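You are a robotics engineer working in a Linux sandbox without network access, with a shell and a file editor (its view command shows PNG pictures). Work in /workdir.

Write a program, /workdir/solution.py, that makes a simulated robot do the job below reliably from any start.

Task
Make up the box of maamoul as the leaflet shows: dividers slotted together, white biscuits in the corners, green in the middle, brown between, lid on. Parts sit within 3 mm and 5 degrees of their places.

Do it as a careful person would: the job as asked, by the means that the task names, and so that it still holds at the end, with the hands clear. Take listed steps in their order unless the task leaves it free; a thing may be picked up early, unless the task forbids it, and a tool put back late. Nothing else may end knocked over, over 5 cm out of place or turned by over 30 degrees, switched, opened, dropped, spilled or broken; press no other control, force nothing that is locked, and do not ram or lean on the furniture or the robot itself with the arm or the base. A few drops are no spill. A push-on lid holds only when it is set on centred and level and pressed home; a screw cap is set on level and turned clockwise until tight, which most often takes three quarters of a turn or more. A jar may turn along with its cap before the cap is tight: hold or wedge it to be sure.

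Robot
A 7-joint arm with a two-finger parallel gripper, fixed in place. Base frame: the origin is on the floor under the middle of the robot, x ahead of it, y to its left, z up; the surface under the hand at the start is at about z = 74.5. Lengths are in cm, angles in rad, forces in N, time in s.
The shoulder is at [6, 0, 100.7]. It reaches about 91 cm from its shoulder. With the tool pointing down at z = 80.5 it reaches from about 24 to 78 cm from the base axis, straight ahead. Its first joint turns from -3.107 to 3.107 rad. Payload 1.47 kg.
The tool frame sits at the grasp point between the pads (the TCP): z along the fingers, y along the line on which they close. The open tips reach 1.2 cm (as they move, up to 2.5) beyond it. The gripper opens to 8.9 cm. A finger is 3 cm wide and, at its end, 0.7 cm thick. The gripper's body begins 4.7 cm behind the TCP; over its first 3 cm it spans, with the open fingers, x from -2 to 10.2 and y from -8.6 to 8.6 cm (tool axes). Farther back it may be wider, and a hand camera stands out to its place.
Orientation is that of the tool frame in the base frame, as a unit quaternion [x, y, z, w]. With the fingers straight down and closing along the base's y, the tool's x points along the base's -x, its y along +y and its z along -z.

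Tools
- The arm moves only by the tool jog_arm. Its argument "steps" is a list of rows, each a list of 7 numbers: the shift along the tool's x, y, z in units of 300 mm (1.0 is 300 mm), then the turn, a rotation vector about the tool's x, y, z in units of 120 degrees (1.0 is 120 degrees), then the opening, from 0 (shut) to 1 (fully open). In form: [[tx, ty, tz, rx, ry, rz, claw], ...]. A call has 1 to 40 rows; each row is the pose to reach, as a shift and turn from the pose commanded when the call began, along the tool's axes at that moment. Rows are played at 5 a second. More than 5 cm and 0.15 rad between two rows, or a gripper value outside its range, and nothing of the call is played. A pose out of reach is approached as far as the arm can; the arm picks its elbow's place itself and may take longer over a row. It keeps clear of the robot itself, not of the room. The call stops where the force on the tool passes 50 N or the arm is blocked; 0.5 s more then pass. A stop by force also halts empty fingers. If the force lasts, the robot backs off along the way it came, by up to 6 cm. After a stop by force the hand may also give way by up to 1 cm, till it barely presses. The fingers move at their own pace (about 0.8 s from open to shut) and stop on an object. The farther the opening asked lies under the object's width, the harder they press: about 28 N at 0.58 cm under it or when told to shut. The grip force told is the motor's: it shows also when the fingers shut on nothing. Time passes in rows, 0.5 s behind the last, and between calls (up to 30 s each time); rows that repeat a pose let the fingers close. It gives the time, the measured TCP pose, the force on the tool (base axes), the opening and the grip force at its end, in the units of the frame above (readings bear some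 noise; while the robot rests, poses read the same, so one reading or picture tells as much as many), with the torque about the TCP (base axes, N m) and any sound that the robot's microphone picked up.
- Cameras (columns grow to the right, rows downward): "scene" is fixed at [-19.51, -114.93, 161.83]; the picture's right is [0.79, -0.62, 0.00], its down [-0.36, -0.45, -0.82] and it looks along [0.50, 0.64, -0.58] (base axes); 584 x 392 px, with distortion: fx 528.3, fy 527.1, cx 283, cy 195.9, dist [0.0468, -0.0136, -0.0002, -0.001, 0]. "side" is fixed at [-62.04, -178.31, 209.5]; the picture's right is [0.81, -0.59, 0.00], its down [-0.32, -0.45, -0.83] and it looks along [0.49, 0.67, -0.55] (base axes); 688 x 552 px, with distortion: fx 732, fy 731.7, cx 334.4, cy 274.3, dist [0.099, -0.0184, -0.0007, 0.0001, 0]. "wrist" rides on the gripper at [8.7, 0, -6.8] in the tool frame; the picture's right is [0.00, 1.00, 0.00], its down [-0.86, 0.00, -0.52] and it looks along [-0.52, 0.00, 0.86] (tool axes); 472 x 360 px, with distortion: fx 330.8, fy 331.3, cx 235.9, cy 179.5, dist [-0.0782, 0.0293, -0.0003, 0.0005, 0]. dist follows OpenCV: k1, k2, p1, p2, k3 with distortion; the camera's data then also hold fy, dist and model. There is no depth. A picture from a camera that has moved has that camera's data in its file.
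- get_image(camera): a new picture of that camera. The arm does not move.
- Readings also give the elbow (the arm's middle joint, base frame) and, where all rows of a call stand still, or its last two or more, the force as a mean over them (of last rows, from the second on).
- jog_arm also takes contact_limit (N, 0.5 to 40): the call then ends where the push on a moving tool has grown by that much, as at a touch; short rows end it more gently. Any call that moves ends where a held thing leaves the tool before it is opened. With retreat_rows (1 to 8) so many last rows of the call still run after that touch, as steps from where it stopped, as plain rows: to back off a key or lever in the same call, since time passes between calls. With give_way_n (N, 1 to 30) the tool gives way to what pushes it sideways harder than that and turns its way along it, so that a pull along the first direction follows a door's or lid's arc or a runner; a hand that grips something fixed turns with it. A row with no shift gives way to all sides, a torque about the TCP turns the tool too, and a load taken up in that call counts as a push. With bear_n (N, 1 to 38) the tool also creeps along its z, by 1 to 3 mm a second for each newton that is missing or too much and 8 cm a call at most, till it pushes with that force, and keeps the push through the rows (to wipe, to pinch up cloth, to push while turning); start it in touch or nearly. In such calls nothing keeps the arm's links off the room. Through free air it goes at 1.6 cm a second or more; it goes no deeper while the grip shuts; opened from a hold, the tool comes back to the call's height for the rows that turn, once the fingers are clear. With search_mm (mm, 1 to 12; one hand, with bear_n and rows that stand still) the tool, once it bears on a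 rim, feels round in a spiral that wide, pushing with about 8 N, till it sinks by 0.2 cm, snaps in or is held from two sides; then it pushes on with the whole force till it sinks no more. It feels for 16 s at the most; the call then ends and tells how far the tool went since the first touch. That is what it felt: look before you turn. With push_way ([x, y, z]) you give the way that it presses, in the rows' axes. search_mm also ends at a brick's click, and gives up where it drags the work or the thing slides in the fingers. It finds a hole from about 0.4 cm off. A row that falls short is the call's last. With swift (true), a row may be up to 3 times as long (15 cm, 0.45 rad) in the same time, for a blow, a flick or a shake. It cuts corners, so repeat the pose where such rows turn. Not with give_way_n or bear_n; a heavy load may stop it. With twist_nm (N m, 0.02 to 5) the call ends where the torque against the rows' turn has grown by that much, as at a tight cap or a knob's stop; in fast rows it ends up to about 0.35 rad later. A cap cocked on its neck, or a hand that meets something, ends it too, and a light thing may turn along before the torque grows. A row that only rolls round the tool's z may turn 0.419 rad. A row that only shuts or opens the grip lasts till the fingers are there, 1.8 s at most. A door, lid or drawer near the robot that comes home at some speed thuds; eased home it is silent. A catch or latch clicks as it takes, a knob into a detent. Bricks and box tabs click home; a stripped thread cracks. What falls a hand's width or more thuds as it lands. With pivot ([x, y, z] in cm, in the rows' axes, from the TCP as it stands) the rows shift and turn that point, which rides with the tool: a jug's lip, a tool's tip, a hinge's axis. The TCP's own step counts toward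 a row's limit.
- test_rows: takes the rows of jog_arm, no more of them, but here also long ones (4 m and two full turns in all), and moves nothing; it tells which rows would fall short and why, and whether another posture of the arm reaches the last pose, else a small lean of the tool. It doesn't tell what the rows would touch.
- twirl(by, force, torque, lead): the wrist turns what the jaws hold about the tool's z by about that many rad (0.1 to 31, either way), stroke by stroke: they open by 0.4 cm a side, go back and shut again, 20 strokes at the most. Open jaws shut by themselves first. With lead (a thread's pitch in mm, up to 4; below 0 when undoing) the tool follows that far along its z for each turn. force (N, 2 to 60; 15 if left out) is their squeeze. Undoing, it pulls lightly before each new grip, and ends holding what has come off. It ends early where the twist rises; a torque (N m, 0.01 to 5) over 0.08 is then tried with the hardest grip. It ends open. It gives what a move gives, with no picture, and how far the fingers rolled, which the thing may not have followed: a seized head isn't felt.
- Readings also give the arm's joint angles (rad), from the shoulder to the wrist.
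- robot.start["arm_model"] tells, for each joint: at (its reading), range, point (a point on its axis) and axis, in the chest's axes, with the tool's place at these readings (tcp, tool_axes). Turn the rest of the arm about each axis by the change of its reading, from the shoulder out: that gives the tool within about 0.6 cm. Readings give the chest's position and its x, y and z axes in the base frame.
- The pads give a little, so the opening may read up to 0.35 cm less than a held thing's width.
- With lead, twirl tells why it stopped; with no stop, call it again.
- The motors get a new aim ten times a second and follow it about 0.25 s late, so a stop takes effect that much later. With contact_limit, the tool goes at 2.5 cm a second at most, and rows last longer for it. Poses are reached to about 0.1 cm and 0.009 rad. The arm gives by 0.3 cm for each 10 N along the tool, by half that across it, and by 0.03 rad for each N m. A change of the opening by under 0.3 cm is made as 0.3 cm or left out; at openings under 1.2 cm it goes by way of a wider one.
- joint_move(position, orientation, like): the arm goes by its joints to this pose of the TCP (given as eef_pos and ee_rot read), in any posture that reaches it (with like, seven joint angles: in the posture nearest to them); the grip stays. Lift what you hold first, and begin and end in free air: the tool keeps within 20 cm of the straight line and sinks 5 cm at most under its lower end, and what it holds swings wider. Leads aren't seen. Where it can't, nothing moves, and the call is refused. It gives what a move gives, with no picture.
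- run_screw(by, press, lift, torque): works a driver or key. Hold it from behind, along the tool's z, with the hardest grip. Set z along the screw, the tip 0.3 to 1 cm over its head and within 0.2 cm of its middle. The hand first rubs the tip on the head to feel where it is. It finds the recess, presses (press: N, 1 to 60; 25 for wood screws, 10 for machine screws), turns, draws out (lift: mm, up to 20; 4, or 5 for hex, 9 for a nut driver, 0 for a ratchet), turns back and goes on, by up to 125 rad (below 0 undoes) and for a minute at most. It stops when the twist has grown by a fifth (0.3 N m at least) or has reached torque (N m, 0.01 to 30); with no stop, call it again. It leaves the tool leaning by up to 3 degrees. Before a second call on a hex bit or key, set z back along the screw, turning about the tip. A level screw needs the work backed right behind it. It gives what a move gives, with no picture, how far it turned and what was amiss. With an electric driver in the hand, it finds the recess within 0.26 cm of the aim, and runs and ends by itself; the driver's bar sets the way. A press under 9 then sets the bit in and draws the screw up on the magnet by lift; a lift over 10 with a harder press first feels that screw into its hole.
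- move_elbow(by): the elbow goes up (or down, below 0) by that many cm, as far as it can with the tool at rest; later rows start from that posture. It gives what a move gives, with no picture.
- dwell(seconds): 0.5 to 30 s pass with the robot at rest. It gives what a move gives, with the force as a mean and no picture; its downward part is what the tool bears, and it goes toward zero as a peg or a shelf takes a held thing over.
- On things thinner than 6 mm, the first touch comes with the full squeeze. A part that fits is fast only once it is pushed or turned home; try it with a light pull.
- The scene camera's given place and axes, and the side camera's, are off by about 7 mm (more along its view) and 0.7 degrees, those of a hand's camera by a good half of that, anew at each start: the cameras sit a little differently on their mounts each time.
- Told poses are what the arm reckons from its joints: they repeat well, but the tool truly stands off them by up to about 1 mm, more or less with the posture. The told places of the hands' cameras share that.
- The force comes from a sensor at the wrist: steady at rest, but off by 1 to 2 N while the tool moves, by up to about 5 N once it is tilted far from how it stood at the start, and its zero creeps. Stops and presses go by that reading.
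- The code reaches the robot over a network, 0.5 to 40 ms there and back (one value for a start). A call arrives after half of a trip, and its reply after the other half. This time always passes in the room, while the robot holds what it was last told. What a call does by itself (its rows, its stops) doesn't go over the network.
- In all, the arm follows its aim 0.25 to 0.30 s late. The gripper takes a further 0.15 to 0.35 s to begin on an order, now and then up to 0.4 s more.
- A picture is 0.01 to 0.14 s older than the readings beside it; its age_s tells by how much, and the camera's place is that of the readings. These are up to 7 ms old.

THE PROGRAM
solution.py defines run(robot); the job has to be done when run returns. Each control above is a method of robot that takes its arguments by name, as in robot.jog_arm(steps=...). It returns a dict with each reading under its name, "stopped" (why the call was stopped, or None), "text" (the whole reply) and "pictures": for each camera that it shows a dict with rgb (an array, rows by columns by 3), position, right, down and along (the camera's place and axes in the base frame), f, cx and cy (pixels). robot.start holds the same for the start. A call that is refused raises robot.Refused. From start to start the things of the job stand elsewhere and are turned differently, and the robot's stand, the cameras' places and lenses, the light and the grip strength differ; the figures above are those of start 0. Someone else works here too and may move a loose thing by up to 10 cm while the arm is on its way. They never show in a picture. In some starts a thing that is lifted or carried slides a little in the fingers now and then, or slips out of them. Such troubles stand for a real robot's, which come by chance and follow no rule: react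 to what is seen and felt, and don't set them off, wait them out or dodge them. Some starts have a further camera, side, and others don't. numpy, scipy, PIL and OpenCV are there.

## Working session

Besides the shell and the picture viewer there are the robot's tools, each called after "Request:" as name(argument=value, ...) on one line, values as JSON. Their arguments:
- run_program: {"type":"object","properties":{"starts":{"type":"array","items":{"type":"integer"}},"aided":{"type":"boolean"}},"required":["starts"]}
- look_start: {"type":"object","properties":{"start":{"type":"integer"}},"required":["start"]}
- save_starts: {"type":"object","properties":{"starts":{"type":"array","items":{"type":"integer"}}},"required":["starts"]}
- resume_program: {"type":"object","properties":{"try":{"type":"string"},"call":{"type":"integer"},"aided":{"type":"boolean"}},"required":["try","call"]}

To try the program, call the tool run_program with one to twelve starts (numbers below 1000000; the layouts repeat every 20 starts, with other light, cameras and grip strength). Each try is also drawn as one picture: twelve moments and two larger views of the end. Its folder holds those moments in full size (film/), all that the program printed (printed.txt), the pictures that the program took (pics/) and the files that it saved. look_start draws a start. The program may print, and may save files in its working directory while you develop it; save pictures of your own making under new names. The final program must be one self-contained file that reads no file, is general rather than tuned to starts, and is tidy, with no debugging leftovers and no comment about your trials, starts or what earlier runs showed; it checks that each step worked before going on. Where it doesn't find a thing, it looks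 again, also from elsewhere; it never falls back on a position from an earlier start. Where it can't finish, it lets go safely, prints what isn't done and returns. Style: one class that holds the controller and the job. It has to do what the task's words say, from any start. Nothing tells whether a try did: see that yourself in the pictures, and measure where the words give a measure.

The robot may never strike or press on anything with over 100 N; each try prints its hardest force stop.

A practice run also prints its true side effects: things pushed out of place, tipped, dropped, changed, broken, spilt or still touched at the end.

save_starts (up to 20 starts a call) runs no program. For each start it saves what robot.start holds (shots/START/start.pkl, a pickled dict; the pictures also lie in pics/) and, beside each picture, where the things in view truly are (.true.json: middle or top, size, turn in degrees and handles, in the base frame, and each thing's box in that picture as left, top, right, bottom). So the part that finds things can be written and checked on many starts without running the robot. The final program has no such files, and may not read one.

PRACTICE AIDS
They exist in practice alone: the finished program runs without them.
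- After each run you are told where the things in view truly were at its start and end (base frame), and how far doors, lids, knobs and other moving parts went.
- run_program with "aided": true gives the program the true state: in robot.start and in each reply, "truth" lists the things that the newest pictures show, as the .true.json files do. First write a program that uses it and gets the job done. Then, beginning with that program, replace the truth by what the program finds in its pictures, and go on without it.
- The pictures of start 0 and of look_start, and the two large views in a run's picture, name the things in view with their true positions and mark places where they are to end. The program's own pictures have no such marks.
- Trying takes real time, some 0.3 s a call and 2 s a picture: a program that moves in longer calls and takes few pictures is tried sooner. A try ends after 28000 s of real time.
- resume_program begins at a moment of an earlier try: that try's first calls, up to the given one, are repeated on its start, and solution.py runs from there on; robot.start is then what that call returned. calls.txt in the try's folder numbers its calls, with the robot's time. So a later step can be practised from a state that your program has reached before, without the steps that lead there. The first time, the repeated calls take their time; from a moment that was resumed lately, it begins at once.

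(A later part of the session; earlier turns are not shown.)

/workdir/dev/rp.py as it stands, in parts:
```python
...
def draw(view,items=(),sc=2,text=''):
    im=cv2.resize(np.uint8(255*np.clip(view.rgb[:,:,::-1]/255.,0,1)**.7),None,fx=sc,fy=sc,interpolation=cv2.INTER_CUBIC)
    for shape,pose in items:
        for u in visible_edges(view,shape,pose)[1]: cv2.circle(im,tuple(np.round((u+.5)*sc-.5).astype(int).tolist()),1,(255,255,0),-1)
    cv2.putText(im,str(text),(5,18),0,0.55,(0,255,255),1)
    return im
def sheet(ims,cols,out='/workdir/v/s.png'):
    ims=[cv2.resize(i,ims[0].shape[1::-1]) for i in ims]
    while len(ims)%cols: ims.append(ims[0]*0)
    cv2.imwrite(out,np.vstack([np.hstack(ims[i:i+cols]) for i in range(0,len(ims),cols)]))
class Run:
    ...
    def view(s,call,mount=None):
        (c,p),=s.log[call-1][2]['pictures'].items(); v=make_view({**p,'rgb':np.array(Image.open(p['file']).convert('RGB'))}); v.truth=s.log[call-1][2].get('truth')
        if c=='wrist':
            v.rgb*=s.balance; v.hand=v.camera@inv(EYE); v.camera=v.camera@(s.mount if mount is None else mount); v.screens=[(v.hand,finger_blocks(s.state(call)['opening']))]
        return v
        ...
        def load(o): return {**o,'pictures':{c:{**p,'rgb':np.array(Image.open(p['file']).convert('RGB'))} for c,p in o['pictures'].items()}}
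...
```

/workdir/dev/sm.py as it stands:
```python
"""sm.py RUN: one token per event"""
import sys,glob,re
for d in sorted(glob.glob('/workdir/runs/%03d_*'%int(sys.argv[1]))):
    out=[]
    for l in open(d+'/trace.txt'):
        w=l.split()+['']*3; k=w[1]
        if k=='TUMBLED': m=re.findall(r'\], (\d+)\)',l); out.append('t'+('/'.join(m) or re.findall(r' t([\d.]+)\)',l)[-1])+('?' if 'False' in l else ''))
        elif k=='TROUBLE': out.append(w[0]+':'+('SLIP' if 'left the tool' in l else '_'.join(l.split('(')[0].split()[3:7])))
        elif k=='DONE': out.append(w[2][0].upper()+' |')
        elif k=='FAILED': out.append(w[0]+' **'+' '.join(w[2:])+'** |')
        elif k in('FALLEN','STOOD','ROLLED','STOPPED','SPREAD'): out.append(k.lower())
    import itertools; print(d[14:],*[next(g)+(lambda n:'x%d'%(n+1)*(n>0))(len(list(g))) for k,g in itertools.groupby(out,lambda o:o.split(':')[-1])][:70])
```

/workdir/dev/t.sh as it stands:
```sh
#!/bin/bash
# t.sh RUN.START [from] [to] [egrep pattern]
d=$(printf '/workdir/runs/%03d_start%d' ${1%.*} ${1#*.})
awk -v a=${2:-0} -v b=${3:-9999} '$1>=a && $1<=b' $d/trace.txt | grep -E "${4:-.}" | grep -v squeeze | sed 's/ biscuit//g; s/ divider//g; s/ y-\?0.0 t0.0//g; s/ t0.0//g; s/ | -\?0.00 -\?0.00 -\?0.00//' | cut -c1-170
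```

```bash
cd /workdir && cat src/vision.py
```

```text
"""Makes up the box of maamoul: long dividers, short dividers, biscuits, lid.

Lengths are in cm, angles in rad, forces in N, and poses are 4 x 4 matrices in
the base frame.  Things are found by matching their known edges to pictures.
"""
from contextlib import suppress
from types import SimpleNamespace

import cv2
import numpy as np
from numpy.linalg import inv, norm
from scipy import fft
from scipy.spatial.transform import Rotation

# The box, about the middle of its rim: half sizes and the grooves' places.
BOX_OUTER, BOX_GROOVED, BOX_INNER = (10.2, 9.3), (9.8, 8.9), (9.4, 8.5)
BOX_HEIGHT, BOX_DEPTH = 4.6, 4.0
GROOVE, GROOVE_WIDTH = (3.2, 2.9), 0.49
DIVIDER_HEIGHT, DIVIDER_THICKNESS, SLOT_WIDTH, CHAMFER = 2.6, 0.4, 0.46, 0.15
TABLE_HEIGHT, TRAY_FLOOR = 74.5, 0.5
LID_HEIGHT, LID_LIP, KNOB_WIDTH, KNOB_HEIGHT = 1.2, 0.6, 2.4, 2.1
BISCUIT_RADIUS = 1.95
UP = np.array([0.0, 0.0, 1.0])


# ---------------------------------------------------------------- geometry

def step(x=0.0, y=0.0, z=0.0, rx=0.0, ry=0.0, rz=0.0):
    """The pose with this shift and this rotation vector."""
    pose = np.eye(4)
    pose[:3, :3] = cv2.Rodrigues(np.array([rx, ry, rz], float))[0]
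    pose[:3, 3] = x, y, z
    return pose


def raised(pose, by):
    return step(z=by) @ pose


def apply(pose, points):
    return np.asarray(points, float) @ pose[:3, :3].T + pose[:3, 3]


def yaw_of(pose):
    return np.arctan2(-pose[0, 1], pose[1, 1])


def turn_of(pose):
    return Rotation.from_matrix(pose[:3, :3]).as_rotvec()


def tilt_of(pose):
    return np.arccos(min(1.0, abs(pose[2, 2])))


def apart(a, b):
    """The level distance between two poses."""
    return norm(a[:2, 3] - b[:2, 3])


def wrap(angle, period=2 * np.pi):
    return (angle + period / 2) % period - period / 2


def unit(vectors):
    return vectors / np.maximum(norm(vectors, axis=-1, keepdims=True), 1e-9)


def varied(record, **changes):
    return SimpleNamespace(**{**vars(record), **changes})


def hidden(eye, points, blocks):
    """Which points lie behind one of the blocks (pairs of corners)."""
    if not len(blocks):
        return np.zeros(len(points), bool)
    corners = np.sort(np.array(blocks, float), axis=1) + [[0.02], [-0.02]]
    t = (corners[:, :, None] - points) / (eye - points + 1e-9)
    enter, leave = t.min(1).max(2), t.max(1).min(2)
    return ((leave > np.maximum(enter, 0)) & (enter < 1)).any(0)


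# ------------------------------------------------------------------ shapes

def edge_shape(lines, blocks, thin=False, **more):
    """A shape of lines (start, end, samples, sign) and of opaque blocks.

    Sign 1 says that, seen from above, the brighter side is left of the line;
    sign 0 leaves it open.
    """
    points, along, signs = [], [], []
    for start, end, count, sign in lines:
        span = np.subtract(end, start)
        points += [start + span * (i + 0.5) / count for i in range(count)]
        along += [unit(span)] * count
        signs += [sign] * count
    return SimpleNamespace(points=np.array(points), along=np.array(along),
                           signs=np.array(signs), blocks=blocks, round=False, thin=thin, **more)


def polygon(corners, count, sign=0):
    return [(a, b, count, sign) for a, b in zip(corners, corners[1:] + corners[:1])]


def rectangle(x, y, z, count, sign=0):
    return polygon([(x, y, z), (-x, y, z), (-x, -y, z), (x, -y, z)], count, sign)


def circle(radius, z, count):
    angles = 2 * np.pi * np.arange(count) / count
    return np.c_[radius * np.cos(angles), radius * np.sin(angles), np.full(count, z)]


def box_shape():
    lines = (rectangle(*BOX_OUTER, 0, 26) + rectangle(*BOX_INNER, 0, 30)
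             + rectangle(*BOX_INNER, -BOX_DEPTH, 16))
    blocks = []
    for axis, side in ((0, 1), (0, -1), (1, 1), (1, -1)):
        def at(out, across, z):
            return (side * out, across, z) if axis == 0 else (across, side * out, z)

        inner, back, outer = BOX_INNER[axis], BOX_GROOVED[axis], BOX_OUTER[axis]
        middles, end = (-GROOVE[1 - axis], GROOVE[1 - axis]), BOX_OUTER[1 - axis]
        cheeks = [m + s * GROOVE_WIDTH / 2 for m in middles for s in (-1, 1)]
        lines += [(at(back, m - 0.1, 0), at(back, m + 0.1, 0), 2, 0) for m in middles]
        lines += [(at(inner, c, 0), at(inner, c, -3.4), 8, 0) for c in cheeks]
        lines += [(at(inner + 0.1, c, 0), at(back - 0.1, c, 0), 2, 0) for c in cheeks]
        blocks.append((at(back, -end, 0), at(outer, end, -BOX_HEIGHT)))
        stops = [-end] + cheeks + [end]
        blocks += [(at(inner, a, 0), at(outer, b, -BOX_HEIGHT))
                   for a, b in zip(stops[::2], stops[1::2])]
    return edge_shape(lines, blocks, name="box", stands=BOX_HEIGHT, sway=0, least=110, enough=0.54)


def face_shape(end, slot, slots_up):
    """A divider that lies flat, about the middle of its face, with its top edge toward y."""
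    h, w = DIVIDER_HEIGHT / 2, SLOT_WIDTH / 2
    corners = [(-end, h, 0), (-end, -h, 0), (end, -h, 0), (end, h, 0)]
    for x in (slot, -slot):
        corners += [(x + w, h, 0), (x + w, 0, 0), (x - w, 0, 0), (x - w, h, 0)]
    sides = polygon(list(np.multiply(corners, 1 if slots_up else -1)), 0)
    return edge_shape([(a, b, round(4 * norm(b - a) ** 0.6), 1) for a, b, _, _ in sides], [],
                      least=70, enough=0.65)


def divider_shape(name, length, slot, slots_up):
    """A divider about the middle of its top edge, with x along it."""
    end, t, h, c = length / 2, DIVIDER_THICKNESS / 2, DIVIDER_HEIGHT, CHAMFER
    mouth = SLOT_WIDTH / 2 + c
    whole = [(c - end, end - c)]
    pieces = [(c - end, -slot - mouth), (mouth - slot, slot - mouth), (slot + mouth, end - c)]
    tops, feet = (pieces, whole) if slots_up else (whole, pieces)
    slot_z = (-0.2, -1.2) if slots_up else (-1.4, -2.4)
    lines = []
    for s in (1, -1):
        lines += [((s * b, s * t, 0), (s * a, s * t, 0), round(4 * (b - a)), 1)
                  for a, b in tops]
        lines += [((a, s * t, -h), (b, s * t, -h), round(2 * (b - a)), 0) for a, b in feet]
        lines.append(((s * end, -0.1, c - h), (s * end, 0.1, c - h), 3, 0))
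        lines += [((s * (b + c), -s * 0.1, -c), (s * (b + c), s * 0.1, -c), 4, 1) for _, b in tops]
        for y in (t, -t):
            lines.append(((s * end, y, -0.3), (s * end, y, 0.3 - h), 5, 0))
            lines += [((s * x, y, slot_z[0]), (s * x, y, slot_z[1]), 2, 0)
                      for x in (slot - SLOT_WIDTH / 2, slot + SLOT_WIDTH / 2)]
    blocks = [((-end, -t, -h / 2), (end, t, -h))] + [((a, -t, 0), (b, t, -h)) for a, b in tops]
    skin = np.array([(x, 0, 0) for a, b in pieces for x in np.linspace(a + 0.2, b - 0.2, 8)])
    return edge_shape(lines, blocks, name=name, thin=True, stands=h, end=end, skin=skin,
                      tint=(0.14, -0.3), least=40, enough=0.72, face=face_shape(end, slot, slots_up))


def lid_shape():
    """The lid's inlay of stars and lines, about the middle of its top."""
    lines = []
    for x, y in ((9.33, 8.38), (8.70, 7.75)):
        lines += rectangle(x + 0.1, y + 0.1, 0, 16, 1) + rectangle(x - 0.1, y - 0.1, 0, 16, -1)
    tips = np.tile([1.48, 0.87], 8) * np.exp(1j * np.pi / 8 * np.arange(16))
    for i, j in np.ndindex(5, 5):
        star = tips + 3.3 * (i - 2) + 2.95j * (j - 2)
        if (i, j) != (2, 2):
            lines += polygon([(p.real, p.imag, 0) for p in star], 1, 1)
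    r = KNOB_WIDTH / 2
    blocks = [((-r, -r, 0), (r, r, KNOB_HEIGHT)),
              ((*BOX_OUTER, 0), (-BOX_OUTER[0], -BOX_OUTER[1], LID_LIP - LID_HEIGHT))]
    return edge_shape(lines, blocks, name="lid", stands=LID_HEIGHT, sway=0.002, least=120, enough=0.68)


def biscuit_shape(name, heights, radii, **more):
    """A body of revolution, about the middle of its foot."""
    cloud = np.vstack([circle(r, z, 48) for z, r in zip(heights, radii)])
    skin = np.vstack([circle(r, 1.3, 12) for r in (0.7, 1.4)])
    return SimpleNamespace(name=name, round=True, thin=False, cloud=cloud, skin=skin, stands=0.0,
                           height=heights[-1], blocks=[((-1.9, -1.9, 0), (1.9, 1.9, 2))],
                           least=30, **more)


def with_parts(box, parts):
    """The box's shape with parts (shape, seat) in it: they hide edges, and dividers add some."""
    whole = varied(box)
    for shape, seat in parts:
        whole.blocks = whole.blocks + list(apply(seat, shape.blocks))
        if shape.thin:
            top = shape.signs != 0
            whole.points = np.r_[whole.points, apply(seat, shape.points[top])]
            whole.along = np.r_[whole.along, shape.along[top] @ seat[:3, :3].T]
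            whole.signs = np.r_[whole.signs, shape.signs[top]]
            whole.thin = True
    return whole


def outline(shape, eye):
    """Edge points, their directions and signs, for an eye in the shape's axes."""
    if not shape.round:
        return shape.points, shape.along, shape.signs
    sight = unit(shape.cloud.mean(0) - eye)
    a = unit(np.cross(sight, [1.0, 0.01, 0.0]))
    angles = 2 * np.pi * np.arange(56)[:, None] / 56
    outward = np.cos(angles) * a + np.sin(angles) * np.cross(sight, a)
    rays = shape.cloud - eye
    rim = (outward @ (rays / (rays @ sight)[:, None]).T).argmax(1)
    return shape.cloud[rim], np.cross(outward, sight), np.zeros(len(rim))


BOX = box_shape()
LONG = divider_shape("long divider", 19.5, GROOVE[0], slots_up=True)
SHORT = divider_shape("short divider", 17.7, GROOVE[1], slots_up=False)
LID = lid_shape()
FALLEN_LID = varied(LID, sway=0.1, stands=(LID_HEIGHT, LID_HEIGHT + BOX_DEPTH))
WHITE = biscuit_shape("white biscuit", (0, 0.4, 1.2, 1.73, 2.12, 2.4, 2.6),
                      (1.79, 1.93, 1.87, 1.67, 1.37, 0.97, 0.4),
                      tint=(0.04, -0.09), enough=0.45, held_at=0.35)
BROWN = biscuit_shape("brown biscuit", (0, 0.4, 1.2, 1.55, 1.8, 1.93, 2.0),
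                      (1.83, 1.98, 1.95, 1.87, 1.72, 1.5, 0.9),
                      tint=(0.44, -0.57), enough=0.7, held_at=0.5)
GREEN = biscuit_shape("green biscuit", (0, 0.4, 1.06, 1.48, 1.8, 2.03, 2.2),
                      (1.8, 1.97, 1.94, 1.85, 1.7, 1.46, 0.95),
                      tint=(-0.14, -0.77), enough=0.6, held_at=0.45)
BISCUITS = WHITE, BROWN, GREEN


# ---------------------------------------------------------------- pictures

def make_view(picture):
    """A picture with its camera; screens lists (pose, blocks) that hide things."""
    u, _, vt = np.linalg.svd(np.array([picture[k] for k in ("right", "down", "along")]).T)
    camera = step(*picture["position"])
    camera[:3, :3] = u @ vt
    return SimpleNamespace(rgb=np.float32(picture["rgb"]), camera=camera, screens=[],
                           focal=np.array([picture["f"], picture.get("fy", picture["f"])]),
                           centre=np.array([picture["cx"], picture["cy"]]),
                           dist=picture.get("dist", np.zeros(5)))


def screened(view, pose, shape):
    """The picture with one more thing known to hide what lies behind it."""
    return varied(view, screens=view.screens + [(pose, shape.blocks)])


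def project(view, points, camera=None):
    seen = apply(inv(view.camera if camera is None else camera), points)
    flat = np.clip(seen[..., :2] / np.maximum(seen[..., 2:], 1e-3), -1.2, 1.2)
    x, y = flat[..., 0], flat[..., 1]
    k1, k2, p1, p2, k3 = view.dist
    r2 = x * x + y * y
    bulge = 1 + r2 * (k1 + r2 * (k2 + r2 * k3)) + 2 * (p1 * y + p2 * x)
    return np.stack([x * bulge + p2 * r2, y * bulge + p1 * r2], -1) * view.focal + view.centre


def in_sight(view, points, margin=3):
    pixels = project(view, points)
    size = np.array(view.rgb.shape[1::-1])
    seen = ((pixels > margin) & (pixels < size - 1 - margin)).all(1)
    for pose, blocks in view.screens:
        back = inv(pose)
        seen[seen] = ~hidden(apply(back, view.camera[:3, 3]), apply(back, points[seen]), blocks)
    return seen


def colours(view, pixels):
    grid = np.float32(pixels).reshape(len(pixels), -1, 2)
    found = cv2.remap(view.rgb, grid, None, cv2.INTER_CUBIC, borderMode=cv2.BORDER_REPLICATE)
    return np.maximum(found, 0).reshape(pixels.shape[:-1] + (3,))


def tint_of(rgb):
    """Red and blue against green, as logarithms: a colour without its brightness."""
    return np.log((rgb[..., ::2] + 1) / (rgb[..., 1:2] + 1))


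def has_colour(rgb, shape):
    return norm(tint_of(rgb) - shape.tint, axis=-1) < 0.2 + 0.12 * norm(shape.tint)


def visible_edges(view, shape, pose, margin=3):
    """The shape's edge points in sight, with their pixels, normals and signs."""
    eye = apply(inv(pose), view.camera[:3, 3])
    points, along, signs = outline(shape, eye)
    pixels = project(view, apply(pose, points))
    tangents = project(view, apply(pose, points + 0.1 * along)) - pixels
    keep = in_sight(view, apply(pose, points), margin)
    keep &= norm(np.cross(along, unit(points - eye)), axis=1) > 0.2
    if not shape.round:
        keep &= ~hidden(eye, points, shape.blocks)
    if shape.thin:
        # Over a side that shows only as a sliver, a top edge is too like the foot's.
        side_shows = (unit(eye - points) * np.cross(along, UP)).sum(1) * signs
        keep &= (side_shows <= 0) | (side_shows > 0.15)
    normals = unit(tangents)[:, ::-1] * [1, -1]
    return points[keep], pixels[keep], normals[keep], signs[keep]


def nearest_edges(view, pixels, normals, signs, reach, by_tint=False):
    """The offset along each normal to the best edge there, and its strength."""
    offsets = np.arange(-reach - 1, reach + 1.1, 0.5)
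    sideways = (normals[:, ::-1] * [1, -1])[:, None, None] * np.arange(-1.5, 2)[:, None]
    grid = (pixels[:, None] + normals[:, None] * offsets[:, None])[:, :, None] + sideways
    profile = colours(view, grid).mean(2)
    if by_tint:
        profile = np.dstack([150 * tint_of(profile), 0.3 * profile.mean(2)])
    change = profile[:, 2:] - profile[:, :-2]
    strength = norm(change, axis=2) * (change.sum(2) * signs[:, None] >= 0)
    before, here, after = strength[:, :-2], strength[:, 1:-1], strength[:, 2:]
    offsets = offsets[2:-2]
    peaks = here * (here > before) * (here >= after)
    best = np.arange(len(pixels)), (peaks * np.exp(-0.5 * (offsets / reach) ** 2)).argmax(1)
    bend = np.minimum(before[best] - 2 * here[best] + after[best], -1e-6)
    return offsets[best[1]] + np.clip(0.25 * (before[best] - after[best]) / bend, -1, 1), peaks[best]


def fit(views, shape, pose, play, reaches=(6, 4, 2, 2), mount_play=(0,) * 6):
    """Lays a shape's edges on those of the pictures.

    Play says how far the pose may be off along and about its own axes, and
    mount_play the same for the camera.  Gives the pose and the camera's correction.
    """
    play = np.r_[play, mount_play]
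    free = np.flatnonzero(play)
    change = np.zeros(12)
    for reach in reaches:
        matches = []
        for view in views:
            shifted = varied(view, camera=view.camera @ step(*change[6:]))
            points, pixels, normals, signs = visible_edges(shifted, shape, pose @ step(*change[:6]))
            if len(points):
                offsets, strength = nearest_edges(view, pixels, normals, signs, reach, shape.round)
                matches.append((view, points, pixels + normals * offsets[:, None], normals,
                                np.clip((strength - 2) / 12, 0, 1)))
        if not matches:
            break

        def errors(trial):
            thing, mount = pose @ step(*trial[:6]), step(*trial[6:])
            return np.concatenate([((project(v, apply(thing, p), v.camera @ mount) - e) * n).sum(1)
                                   for v, p, e, n, _ in matches])

        trust = np.concatenate([match[4] for match in matches])
        error = errors(change)
        slope = np.array([errors(change + 1e-5 * e) - error for e in np.eye(12)[free]]).T / 1e-5
        stiffness, move = 1 / play[free] ** 2, np.zeros(len(free))
        for scale in reach * np.array([1, 0.6, 0.4, 0.3, 0.2, 0.2]):
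            scale = max(scale, 1.2) if shape.round else scale
            weighted = slope.T * trust / (1 + ((error + slope @ move) / scale) ** 2)
            move = -np.linalg.solve(weighted @ slope + np.diag(stiffness),
                                    weighted @ error + stiffness * change[free])
        change[free] += move
    return pose @ step(*change[:6]), step(*change[6:])


def agreement(view, shape, pose):
    """How well a picture's edges follow the shape's: about 0 by chance, 1 at best."""
    _, pixels, normals, signs = visible_edges(view, shape, pose)
    if not len(pixels):
        return 0.0
    span = 0.8
    if shape.round:
        # A biscuit's rim is crimped, so it is judged in a blurred picture.
        span = 0.25 * view.focal[0] / max(5, norm(pose[:3, 3] - view.camera[:3, 3]))
        view = SimpleNamespace(rgb=cv2.GaussianBlur(view.rgb, (0, 0), 0.6 * span))
    ways = span * np.stack([normals, normals[:, ::-1] * [1, -1]])
    sides = colours(view, pixels + np.stack([ways, -ways]))
    if shape.round:
        sides = 126 * np.concatenate([tint_of(sides), np.log(sides.mean(3, keepdims=True) + 1) / 4], 3)
    across, along = sides[0] - sides[1]
    a, b = (across ** 2).sum(1), (along ** 2).sum(1)
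    match = (a - b) / (a + b + 40)
    match = np.where(across.sum(1) * signs < 0, -abs(match), match)
    return match.sum() / max(len(match), shape.least)


def skin_match(view, shape, pose):
    """The share of the shape's surface in sight that has the shape's colour."""
    points = apply(pose, shape.skin)
    seen = in_sight(view, points)
    return (has_colour(colours(view, project(view, points)), shape) & seen).sum() / max(seen.sum(), 6)


def is_fluted(view, pose):
    """Whether the sixteen ridges of a white biscuit show, which a patch of glare lacks."""
    rings = apply(pose, [circle(r, z, 64) for r, z in ((1.37, 2.1), (1.55, 1.85), (1.7, 1.6))])
    light = np.log(colours(view, project(view, rings)).mean((0, 2)) + 1)
    ripple = np.clip(2 * light - np.roll(light, 2) - np.roll(light, -2), -0.15, 0.15)
    power = abs(fft.rfft(ripple * in_sight(view, rings[1]))) ** 2
    return power[13:19].sum() > 0.3 * (power.sum() + 4)


def is_ringed(view, pose):
    """Whether the rings on a brown biscuit's top show, which its foot lacks."""
    rings = apply(pose, [circle(r, 1.9, 24) for r in np.linspace(0.1, 1.5, 15)])
    light = np.median(np.log(colours(view, project(view, rings)).mean(2) + 1), axis=1)
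    return np.diff(light, 2).std() > 0.035


def shows(view, shape, pose):
    """Whether the picture bears out that the shape has this pose."""
    return (agreement(view, shape, pose) > shape.enough
            and (not hasattr(shape, "skin") or skin_match(view, shape, pose) > 0.75)
            and (shape is not WHITE or is_fluted(view, pose)))


def from_above(view, centre, span, cell):
    """The picture laid on a level square: colours, what is in sight, and the points."""
    ticks = (np.arange(fft.next_fast_len(round(span / cell))) * cell) - span / 2
    points = centre + np.stack([*np.meshgrid(ticks, ticks, indexing="ij"),
                                np.zeros((len(ticks),) * 2)], -1)
    seen = in_sight(view, points.reshape(-1, 3)).reshape(points.shape[:2])
    return colours(view, project(view, points)), seen, points


def guesses(view, shape, centre, span, count, cell=0.2):
    """The likeliest level poses of a shape within a square, at its centre's height."""
    if shape.round:
        facing = np.exp(2j * np.pi * np.arange(64) / 64)
        spots, signs, yaws, lift = BISCUIT_RADIUS * facing, 0, [0.0], 0.9
    else:
        top = abs(shape.points[:, 2]) < 0.2
        spots, facing = shape.points[top] @ [1, 1j, 0], shape.along[top] @ [1j, -1, 0]
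        signs, yaws, lift = shape.signs[top], np.radians(np.arange(0, 180, 10 * cell)), 0.0
    rgb, seen, points = from_above(view, centre + lift * UP, span, cell)
    dx, dy = np.gradient(cv2.GaussianBlur(np.log(rgb + 20), (0, 0), 0.8), axis=(0, 1))
    slopes = (dx + 1j * dy) * seen[..., None]
    if np.any(signs):
        power, field = 1, slopes.sum(2) / (abs(slopes.sum(2)) + 0.2)
    else:
        power, field, signs = 2, (slopes ** 2).sum(2) / ((abs(slopes) ** 2).sum(2) + 0.003), 1
    spectrum = fft.fft2(np.complex64(field))
    best, best_yaw = np.full(seen.shape, -np.inf), np.zeros(seen.shape)
    for yaw in yaws:
        turned = np.round(spots * np.exp(1j * yaw) / cell)
        stencil = np.zeros(seen.shape, np.complex64)
        np.add.at(stencil, (turned.real.astype(int), turned.imag.astype(int)),
                  signs * (facing * np.exp(1j * yaw)) ** power)
        score = fft.ifft2(spectrum * fft.fft2(stencil).conj()).real
        best_yaw[score > best] = yaw
        best = np.maximum(best, score)
    peaks = np.flatnonzero(best >= cv2.dilate(best, np.ones((5, 5))))
    peaks = peaks[np.argsort(-best.flat[peaks])[:count]]
    return [step(*points.reshape(-1, 3)[i] - lift * UP, rz=best_yaw.flat[i]) for i in peaks]


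def is_whole(view, shape, pose):
    """Whether a divider ends where it should, which tells long from short."""
    points = apply(pose, [(s * (shape.end + d), 0, -0.05) for d in (-0.5, 0.5) for s in (1, -1)])
    light = colours(view, project(view, points))[:, 0]
    return in_sight(view, points).all() and (light[:2] > 1.12 * light[2:]).all()


def sightings(view, shape, centre, span):
    """The poses, best first, at which the picture shows such things standing level."""
    count, play, reaches = ((20, (1, 1, 0.2, 0, 0, 0), (6, 4, 2, 2)) if shape.round else
                            (6, (1, 1, 0.2, 0, 0, 0.1), (6, 4, 2, 2)) if hasattr(shape, "end") else
                            (6, (1, 1, 1, shape.sway, shape.sway, 0.1), (12, 8, 6, 4, 2, 2)))
    poses = [fit([view], shape, guess, play, reaches)[0]
             for guess in guesses(view, shape, centre, span, count)]
    found = []
    for pose in sorted(poses, key=lambda p: -agreement(view, shape, p)):
        if (shows(view, shape, pose) and (not hasattr(shape, "end") or is_whole(view, shape, pose))
                and all(apart(pose, other) > 3 for other in found)):
            found.append(pose)
    return found


def lying(views, face, centre, table):
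    """The pose of the face of a divider that two of the pictures show lying about flat, or None."""
    def merit(pose):
        return np.mean(sorted(agreement(view, face, pose) for view in views)[-2:])

    rough = [fit([view], face, guess @ step(rz=turn), (1, 1, 1, 0, 0.05, 0.1), (10, 6, 4))[0]
             for view in views for height in (1, 3, 5)
             for guess in guesses(view, face, np.r_[centre, table + height], 60, 3)
             for turn in (0, np.pi)]
    pose = max((fit(views, face, p, (1, 1, 1, 0.2, 0.2, 0.1), (12, 8, 6, 4, 2, 2))[0] for p in rough),
               key=merit)
    return pose if merit(pose) > face.enough else None


def tumbled(views, shape, middle):
    """The pose of a biscuit that may lie any way up, from slanted pictures all round it, or None."""
    def merit(pose):
        return np.mean([agreement(view, shape, pose) + 0.15 * (shape is WHITE and is_fluted(view, pose))
                        for view in views]) + 0.01 * pose[2, 2]

    rough = [middle @ step(rz=2.4 * i) @ step(ry=np.arccos(1 - i / 8)) @ step(z=-1) for i in range(17)]
    pose = max((fit(views, shape, p, (1, 1, 1, 0.4, 0.4, 0), (24, 18, 14, 10, 7, 5, 4, 3, 3))[0]
                for p in rough), key=merit)
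    if merit(pose) < 0.5:
        return None
    if shape is not BROWN:
        return pose
    # Its outline is much the same either way up, so the end that shows best decides.
    flip = step(z=1.9, rx=np.pi)
    view, end = max(((view, end) for view in views for end in (pose, pose @ flip)),
                    key=lambda pair: unit((inv(pair[1]) @ pair[0].camera)[:3, 3])[2])
    return end if is_ringed(view, end) else end @ flip
```

```bash
cd /workdir && ls runs | tail -8 && python3 dev/sm.py 29 2>&1 | cut -c1-260 | head -120
```

```text
028_start12
028_start15
028_start3
028_start7
029_start12
029_start15
029_start3
029_start7
029_start12 32:SLIP fallen stood L | 109:SLIP L | 152:SLIP fallen 167:fingers_met_something_on spread fallen stood S | 242:SLIP fallen 257:fingers_met_something_on fallen 272:fingers_met_something_on fallen 287:fingers_met_something_on spread fallen 310:finger
029_start15 31:SLIP fallen 46:fingers_met_something_on spread fallen 67:fingers_met_something_on spread fallen 88:fingers_met_something_on spread fallen 109:fingers_met_something_on spread fallen 130:fingers_met_something_on spread fallen 151:fingers_met_somet
029_start3 31:SLIP fallen 48:fingers_met_something_on spread fallen 69:fingers_met_something_on spread fallen 92:fingers_missed_the_long 93:SLIP fallen 108:fingers_met_something_on spread fallen 137:SLIP stopped
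029_start7 31:SLIP fallen 49:fingers_missed_the_long fallen 66:fingers_missed_the_long 67:SLIP fallen 84:fingers_missed_the_long fallen 101:fingers_missed_the_long fallen 120:SLIP stopped
```

```bash
cd /workdir && bash dev/t.sh 29.15 30 100 'FALLEN|SPREAD|TROUBLE|PINCHED|jog' | cut -c1-250 | head -70
```

```text
31 TROUBLE left the tool (46.93 35.55 84.02 y11.2 t12.4) [0.8, 0.5, 0.6]
45 FALLEN (42.18 34.46 74.91 | 0.02 0.15 -134.75) (3.00 0.00 1.85 | 0.00 -0.00 180.00) [0.83, 0.92, 0.94, 0.69, 0.38, 0.96]
46 TROUBLE the fingers met something on their way (40.07 32.32 80.75 y45.4 t0.1) [-0.5, 0.3, 0.7]
52 SPREAD (-0.06 0.06 0.61 | -0.00 0.26 0.17) 4.17 [-0.2, -0.7, 0.0]
66 FALLEN (42.17 34.46 74.90 | -0.30 0.59 -134.80) (3.00 -0.00 1.85 | 0.00 -0.00 180.00) [0.95, 0.96, 0.95, 0.84, 0.61, 0.95]
67 TROUBLE the fingers met something on their way (40.06 32.32 77.31 y45.3 t0.8) [-0.5, 0.0, 0.7]
73 SPREAD (-0.01 0.00 0.62 | 0.26 0.00 -0.11) 4.2 [-0.8, 0.2, 0.4]
87 FALLEN (42.19 34.48 74.89 | -0.24 0.63 -134.77) (3.00 0.00 1.85 | -0.00 0.00 180.00) [0.94, 0.96, 0.94, 0.81, 0.62, 0.97]
88 TROUBLE the fingers met something on their way (40.06 32.37 77.31 y45.4 t0.7) [-0.1, -0.1, 0.3]
94 SPREAD (0.04 0.01 0.60 | 0.21 -0.10 -0.11) 4.17 [1.1, -0.3, 0.2]
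```

```bash
cd /workdir && cat dev/t.sh dev/tr.py dev/tail.py dev/x10.py dev/drop.py | head -150; ls runs/029_start15 runs/029_start15/film
```

```text
#!/bin/bash
# t.sh RUN.START [from] [to] [egrep pattern]
d=$(printf '/workdir/runs/%03d_start%d' ${1%.*} ${1#*.})
awk -v a=${2:-0} -v b=${3:-9999} '$1>=a && $1<=b' $d/trace.txt | grep -E "${4:-.}" | grep -v squeeze | sed 's/ biscuit//g; s/ divider//g; s/ y-\?0.0 t0.0//g; s/ t0.0//g; s/ | -\?0.00 -\?0.00 -\?0.00//' | cut -c1-170
"""tr.py RUN.START a b : calls with the truth of things that changed"""
import sys,pickle,numpy as np
s,log=pickle.load(open('/workdir/runs/%03d_start%d/log.pkl'%tuple(map(int,sys.argv[1].split('.'))),'rb'))
a,b=int(sys.argv[2]),int(sys.argv[3]); seen=set()
for i,(n,k,o) in enumerate(log):
    now={(x['name'][:7],tuple(x['centre']),x['yaw'],x['tilt']) for x in o.get('truth') or [] if 'leaflet' not in x['name'] and 'door' not in x['name']}
    if a<=i+1<=b: print(i+1,n[:5],o.get('eef_pos',''),o.get('opening',''),o.get('finger_force',''),o.get('force',''),(o['stopped'] or '')[:50],o.get('sound',''),*sorted(now-seen))
    seen|=now


import pickle, time, traceback
np.set_printoptions(suppress=True, linewidth=220, precision=3, legacy="1.25")
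LOG, TRACE = [], []
def brief(p): return '(%.2f %.2f %.2f y%.1f t%.1f)' % (*p[:3, 3], np.degrees(yaw_of(p)), np.degrees(tilt_of(p)))
def full(p): return '(%.2f %.2f %.2f | %.2f %.2f %.2f)' % (*p[:3, 3], *np.degrees(turn_of(p)))
def trace(*a): TRACE.append('%d ' % len(LOG) + ' '.join(str(x) for x in a))
class Recorder:
    def __init__(s, robot): s.r = robot; s.start = robot.start; s.Refused = robot.Refused
    def __getattr__(s, name):
        def call(**kw):
            out = getattr(s.r, name)(**kw); LOG.append((name, kw, out)); return out
        return call
def run(robot):
    try: MaamoulPacker(Recorder(robot)).run()
    except Exception: print(traceback.format_exc()[-900:]); TRACE.append(traceback.format_exc())
    open('trace.txt', 'w').write('\n'.join(TRACE) + '\n')
    slim = lambda o: {**o, 'pictures': {c: {k: v for k, v in p.items() if k != 'rgb'} for c, p in (o.get('pictures') or {}).items()}}
    pickle.dump((slim(robot.start), [(n, k, slim(o)) for n, k, o in LOG]), open('log.pkl', 'wb'))

import random
DROP = SimpleNamespace(kinds=(), rows=(3, 10), armed=False, done=set())
_take_hold, _jog = MaamoulPacker.take_hold, MaamoulPacker.jog
def take_hold(self, shape, pose):
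    _take_hold(self, shape, pose)
    key = len(self.packed), getattr(self, "skipped", 0)
    DROP.armed = any(shape is k for k in DROP.kinds) and key not in DROP.done
    DROP.done.add(key)
def jog(self, poses, openings=None, **options):
    if DROP.armed and self.held and len(poses) > 7 and not options:
        DROP.armed = False
        r = min(random.randint(*((4, 10) if self.held.shape.round else (4, 6) if self.held.shape.thin else (7, 12))), len(poses) - 2)
        poses = poses[:r + 3]
        wide = self.opening + 0.4 if self.held.shape.round else self.state["opening"] + 1.0
        _jog(self, poses, [self.opening] * (r - 1) + [wide] * (len(poses) - r + 1))
        trace("DROPPED", self.held.shape.name, "row", r, "from", brief(self.held.source))
        self.held = None
        self.robot.dwell(seconds=2)
        raise RuntimeError("left the tool")
    return _jog(self, poses, openings, **options)
MaamoulPacker.take_hold, MaamoulPacker.jog = take_hold, jog
DROP.kinds = (LONG, SHORT, LID) + BISCUITS
_pack = MaamoulPacker.pack
def pack(self, shape, seat, **k):
    try: _pack(self, shape, seat, **k); trace("DONE", shape.name)
    except (RuntimeError, LookupError) as e:
        trace("FAILED", e)
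        if not shape.round or k: raise
MaamoulPacker.pack = pack
print = lambda t: trace("PRINT", t[:60]) if "Traceback" not in t else __import__("builtins").print(t)
def pack(self, shape, seat, **k):
    if shape.round: return
    if shape is LID:
        self.review = lambda: None; self.packed = self.packed[:4]
        for self.skipped in range(1):
            if self.skipped: DROP.kinds = (); self.take_lid_off(shape, seat, step()); DROP.done.clear()
            DROP.kinds = (LID, FALLEN_LID); _pack(self, shape, seat); trace("DONE", "Xlid")
        return
    _pack(self, shape, seat, **k); trace("DONE", shape.name)
MaamoulPacker.pack = pack

import random
DROP = SimpleNamespace(kinds=(), rows=(3, 10), armed=False, done=set())
_take_hold, _jog = MaamoulPacker.take_hold, MaamoulPacker.jog
def take_hold(self, shape, pose):
    _take_hold(self, shape, pose)
    key = len(self.packed), getattr(self, "skipped", 0)
    DROP.armed = any(shape is k for k in DROP.kinds) and key not in DROP.done
    DROP.done.add(key)
def jog(self, poses, openings=None, **options):
    if DROP.armed and self.held and len(poses) > 7 and not options:
        DROP.armed = False
        r = min(random.randint(*DROP.rows), len(poses) - 2)
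        poses = poses[:r + 3]
        wide = self.opening + 0.4 if self.held.shape.round else self.state["opening"] + 1.0
        _jog(self, poses, [self.opening] * (r - 1) + [wide] * (len(poses) - r + 1))
        trace("DROPPED", self.held.shape.name, "row", r, "from", brief(self.held.source))
        self.held = None
        self.robot.dwell(seconds=2)
        raise RuntimeError("left the tool")
    return _jog(self, poses, openings, **options)
MaamoulPacker.take_hold, MaamoulPacker.jog = take_hold, jog
runs/029_start15:
calls.txt
film
film.png
log.pkl
pics
printed.txt
solution.py
trace.txt

runs/029_start15/film:
00_0s.png
01_16s.png
02_34s.png
03_62s.png
04_84s.png
05_106s.png
06_133s.png
07_162s.png
08_198s.png
09_249s.png
10_306s.png
11_347s.png
```

```bash
cd /workdir && python3 dev/tr.py 29.15 40 90 | cut -c1-230 | grep -v get_i | head -50; grep -E '^ *(67|88) ' runs/029_start15/calls.txt | cut -c1-300
```

```text
40 jog_a [54.91, 30.54, 102.02] 8.89 0.1 [0.7, 0.0, 0.3]  
42 jog_a [55.79, 29.13, 101.98] 8.89 0.0 [0.6, 0.3, 0.2]  
44 jog_a [40.01, 32.24, 82.78] 3.36 0.1 [0.1, 0.5, 0.2]  
46 jog_a [40.04, 32.29, 80.76] 3.36 0.0 [-0.5, 0.3, 0.7] stopped in row 11: the force on the tool changed b 
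47 jog_a [58.21, 34.3, 91.42] 3.36 0.0 [-0.3, 0.1, 0.1]  
49 jog_a [40.03, 32.28, 82.11] 0.0 22.7 [-0.3, 0.1, 0.2]  
50 jog_a [40.04, 32.31, 77.32] 0.0 22.8 [-0.2, 0.0, 0.7] stopped in row 26: the force on the tool changed b 
51 jog_a [40.02, 32.34, 77.51] 0.0 23.0 [0.0, 0.3, 0.5]  
52 jog_a [39.95, 32.28, 77.53] 4.17 0.1 [-0.2, -0.7, 0.0]   ('date ma', (23.8, 41.0, 76.0), -45.0, 0) ('date ma', (24.8, 50.6, 76.0), -8.0, 0) ('date ma', (29.0, 46.4, 76.0), 29.0, 0) ('date ma', (30.0, 55.9, 76.0), 66.0, 0) ('inl
53 jog_a [39.96, 32.28, 77.53] 2.97 0.1 [0.1, 0.7, 0.2]  
54 jog_a [40.08, 32.29, 84.61] 2.97 0.0 [-0.4, 0.1, 0.0]  
55 jog_a [44.21, 35.71, 99.38] 8.89 0.1 [0.1, 0.3, 0.5]  
57 jog_a [43.67, 36.99, 99.36] 8.89 0.1 [0.8, 0.0, 0.6]  
59 jog_a [42.48, 37.52, 99.37] 8.89 0.2 [0.5, 0.1, 0.7]  
61 jog_a [54.93, 30.52, 102.01] 8.89 0.1 [0.5, 0.3, 0.5]  
63 jog_a [55.83, 29.17, 101.97] 8.89 0.0 [0.2, 0.0, 1.2]  
65 jog_a [40.04, 32.29, 82.72] 3.39 0.1 [-0.4, 0.0, 0.5]  
67 jog_a [40.03, 32.29, 77.32] 3.39 0.0 [-0.5, 0.0, 0.7] stopped in row 25: the force on the tool changed b 
68 jog_a [58.57, 34.13, 91.43] 3.39 0.0 [-0.6, 0.1, 0.4]  
70 jog_a [40.0, 32.28, 82.07] 0.0 22.0 [-0.5, 0.0, 0.3]  
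71 jog_a [40.07, 32.29, 77.33] 0.0 22.3 [-0.9, -0.2, 2.2] stopped in row 26: the force on the tool changed b 
72 jog_a [40.03, 32.28, 77.53] 0.0 22.9 [-0.2, 0.2, 0.3]  
73 jog_a [40.02, 32.28, 77.53] 4.2 0.0 [-0.8, 0.2, 0.4]   ('inlaid ', (54.6, 28.9, 76.8), -37.0, 0)
74 jog_a [40.02, 32.28, 77.53] 3.01 0.0 [-0.3, 0.4, 0.3]  
75 jog_a [40.04, 32.28, 84.59] 3.01 0.1 [-0.6, 0.0, 0.5]  
76 jog_a [44.39, 35.68, 99.38] 8.89 0.2 [0.1, -0.3, 0.4]  
78 jog_a [43.9, 36.88, 99.35] 8.89 0.0 [0.5, -0.2, 1.0]  
80 jog_a [42.68, 37.39, 99.41] 8.89 0.0 [0.3, 0.2, 0.4]  
82 jog_a [55.42, 30.35, 102.01] 8.89 0.1 [0.5, 0.1, 0.9]  
84 jog_a [56.28, 28.9, 102.01] 8.89 0.1 [0.3, -0.3, 0.4]  
86 jog_a [40.09, 32.27, 82.74] 3.39 0.0 [-0.5, -0.1, 0.6]  
88 jog_a [40.03, 32.34, 77.32] 3.39 0.1 [-0.1, -0.1, 0.3] stopped in row 24: the force on the tool changed b 
89 jog_a [58.59, 34.07, 91.45] 3.39 0.1 [-0.8, 0.1, 0.3]  
67 138.8 s jog_arm
88 190.0 s jog_arm
```

```bash
cd /workdir && python3 - <<'E'
import pickle
s,log=pickle.load(open('runs/029_start15/log.pkl','rb'))
for i in (45,66,87):
    print(i+1, log[i][2]['text'][:500].replace('\n',' | '))
E
ls runs/029_start15/pics | tail -40 | head -5; sed -n 1,40p dev/rp.py
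```

```text
46 time: 87.0 | eef_pos: [40.04, 32.29, 80.76] | ee_rot: [0.923, 0.386, 0.0, -0.001] | force: [-0.5, 0.3, 0.7] | wrist_torque: [-0.06, -0.06, 0.0] | opening: 3.36 | finger_force: 0.0 | joint angles: [0.77, 0.246, -0.01, 2.239, 0.005, 0.654, -0.038] | elbow: [14.8, 8.52, 127.81] | joints allow a turn about the tool's z of: [3.84, -3.142] | chest position: [0.02, 0.02, 100.7] | chest axes: [[1.0, 0.0, 0.0], [0.0, 1.0, 0.0], [0.0, 0.0, 1.0]] | stopped in row 11: the force on the tool changed by as much as was asked; the comm
67 time: 138.8 | eef_pos: [40.03, 32.29, 77.32] | ee_rot: [0.923, 0.385, -0.003, -0.006] | force: [-0.5, 0.0, 0.7] | wrist_torque: [-0.03, -0.06, 0.01] | opening: 3.39 | finger_force: 0.0 | joint angles: [0.852, 0.33, -0.094, 2.244, 0.08, 0.571, -0.096] | elbow: [15.87, 10.51, 126.71] | joints allow a turn about the tool's z of: [3.84, -3.665] | chest position: [0.02, 0.02, 100.7] | chest axes: [[1.0, 0.0, 0.0], [0.0, 1.0, 0.0], [0.0, 0.0, 1.0]] | stopped in row 25: the force on the tool changed by as much as was asked; t
88 time: 190.0 | eef_pos: [40.03, 32.34, 77.32] | ee_rot: [0.923, 0.386, -0.003, -0.005] | force: [-0.1, -0.1, 0.3] | wrist_torque: [0.03, -0.03, 0.0] | opening: 3.39 | finger_force: 0.1 | joint angles: [0.963, 0.337, -0.202, 2.243, 0.145, 0.576, -0.143] | elbow: [15.19, 11.31, 126.69] | joints allow a turn about the tool's z of: [3.84, -3.665] | chest position: [0.02, 0.02, 100.7] | chest axes: [[1.0, 0.0, 0.0], [0.0, 1.0, 0.0], [0.0, 0.0, 1.0]] | stopped in row 24: the force on the tool changed by as much as was asked; 
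123_wrist.json
123_wrist.png
125_wrist.json
125_wrist.png
127_wrist.json
"""replay helpers: R=Run('008_start0'); R.view(call) gives the view of that call"""
import sys,pickle,glob,re,time,os
exec(open('/workdir/src/vision.py').read()+open('/workdir/src/job.py').read()+open('/workdir/dev/tail.py').read())
from PIL import Image
def draw(view,items=(),sc=2,text=''):
    im=cv2.resize(np.uint8(255*np.clip(view.rgb[:,:,::-1]/255.,0,1)**.7),None,fx=sc,fy=sc,interpolation=cv2.INTER_CUBIC)
    for shape,pose in items:
        for u in visible_edges(view,shape,pose)[1]: cv2.circle(im,tuple(np.round((u+.5)*sc-.5).astype(int).tolist()),1,(255,255,0),-1)
    cv2.putText(im,str(text),(5,18),0,0.55,(0,255,255),1)
    return im
def sheet(ims,cols,out='/workdir/v/s.png'):
    ims=[cv2.resize(i,ims[0].shape[1::-1]) for i in ims]
    while len(ims)%cols: ims.append(ims[0]*0)
    cv2.imwrite(out,np.vstack([np.hstack(ims[i:i+cols]) for i in range(0,len(ims),cols)]))
class Run:
    def __init__(s,name):
        s.dir='/workdir/runs/%03d_start%d'%tuple(map(int,str(name).split('.'))); s.start,s.log=pickle.load(open(s.dir+'/log.pkl','rb'))
        for c,p in s.start['pictures'].items(): p['file']=sorted(glob.glob(f'{s.dir}/pics/*_{c}.png'))[0]
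        files=sorted([f for f in glob.glob(s.dir+'/pics/*.png') if not os.path.basename(f).startswith('000')],key=lambda f:int(os.path.basename(f).split('_')[0]))
        s.pics=[i+1 for i,(n,k,o) in enumerate(s.log) if o['pictures']]
        files=files[-len(s.pics):]
        for f,i in zip(files,s.pics): list(s.log[i-1][2]['pictures'].values())[0]['file']=f
        s.trace=open(s.dir+'/trace.txt').read(); s.mount=np.eye(4)
        p=s.start['pictures']['wrist']; v=make_view({**p,'rgb':np.array(Image.open(p['file']).convert('RGB'))}); s.balance=colour_balance(v,v.camera@inv(EYE),s.start['opening'])
        m=re.search(r'calibrated \((.*?) y(.*?) t.*?\[(.*?)\] \[(.*?)\]',s.trace)
        if m:
            f=lambda t:np.array(t.split(),float); s.mount=step(*f(m[3]),*np.radians(f(m[4]))); s.box=step(*f(m[1]),rz=np.radians(float(m[2])))
    def state(s,call): return next(o for n,k,o in s.log[:call][::-1] if 'eef_pos' in o)
    def view(s,call,mount=None):
        (c,p),=s.log[call-1][2]['pictures'].items(); v=make_view({**p,'rgb':np.array(Image.open(p['file']).convert('RGB'))}); v.truth=s.log[call-1][2].get('truth')
        if c=='wrist':
            v.rgb*=s.balance; v.hand=v.camera@inv(EYE); v.camera=v.camera@(s.mount if mount is None else mount); v.screens=[(v.hand,finger_blocks(s.state(call)['opening']))]
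        return v
    def robot(s):
        def load(o): return {**o,'pictures':{c:{**p,'rgb':np.array(Image.open(p['file']).convert('RGB'))} for c,p in o['pictures'].items()}}
        it=iter(s.log)
        class Fake:
            start=load(s.start); Refused=KeyError
            def __getattr__(_,name):
                def call(**kw):
```

```bash
cd /workdir && python3 - <<'E'
import sys; sys.argv=['x']
exec(open('dev/rp.py').read().split("if __name__")[0])
R=Run('29.15'); ims=[draw(R.view(c),sc=1.3,text='15:%d'%c) for c in (58,66)]
R=Run('29.7'); print(R.pics); ims+=[draw(R.view(c),sc=1.3,text='7:%d'%c) for c in [p for p in R.pics if 33<p<47][1::4]]
R=Run('29.3'); print(R.pics); ims+=[draw(R.view(c),sc=1.3,text='3:%d'%c) for c in [p for p in R.pics if 33<p<48][1::4]]
sheet(ims,2)
E
```

```text
[2, 4, 6, 8, 10, 12, 14, 16, 18, 20, 22, 24, 26, 33, 35, 38, 40, 42, 44, 46, 51, 53, 55, 57, 59, 61, 63, 69, 71, 73, 75, 77, 79, 81, 86, 88, 90, 92, 94, 96, 98, 103, 105, 107, 109, 111, 113, 115]
[2, 4, 6, 8, 10, 12, 14, 16, 18, 20, 22, 24, 26, 33, 37, 39, 41, 43, 45, 47, 50, 58, 60, 62, 64, 66, 68, 71, 79, 81, 83, 85, 87, 89, 95, 97, 99, 101, 103, 105, 107, 110, 118, 120, 122, 124, 126, 128]
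```

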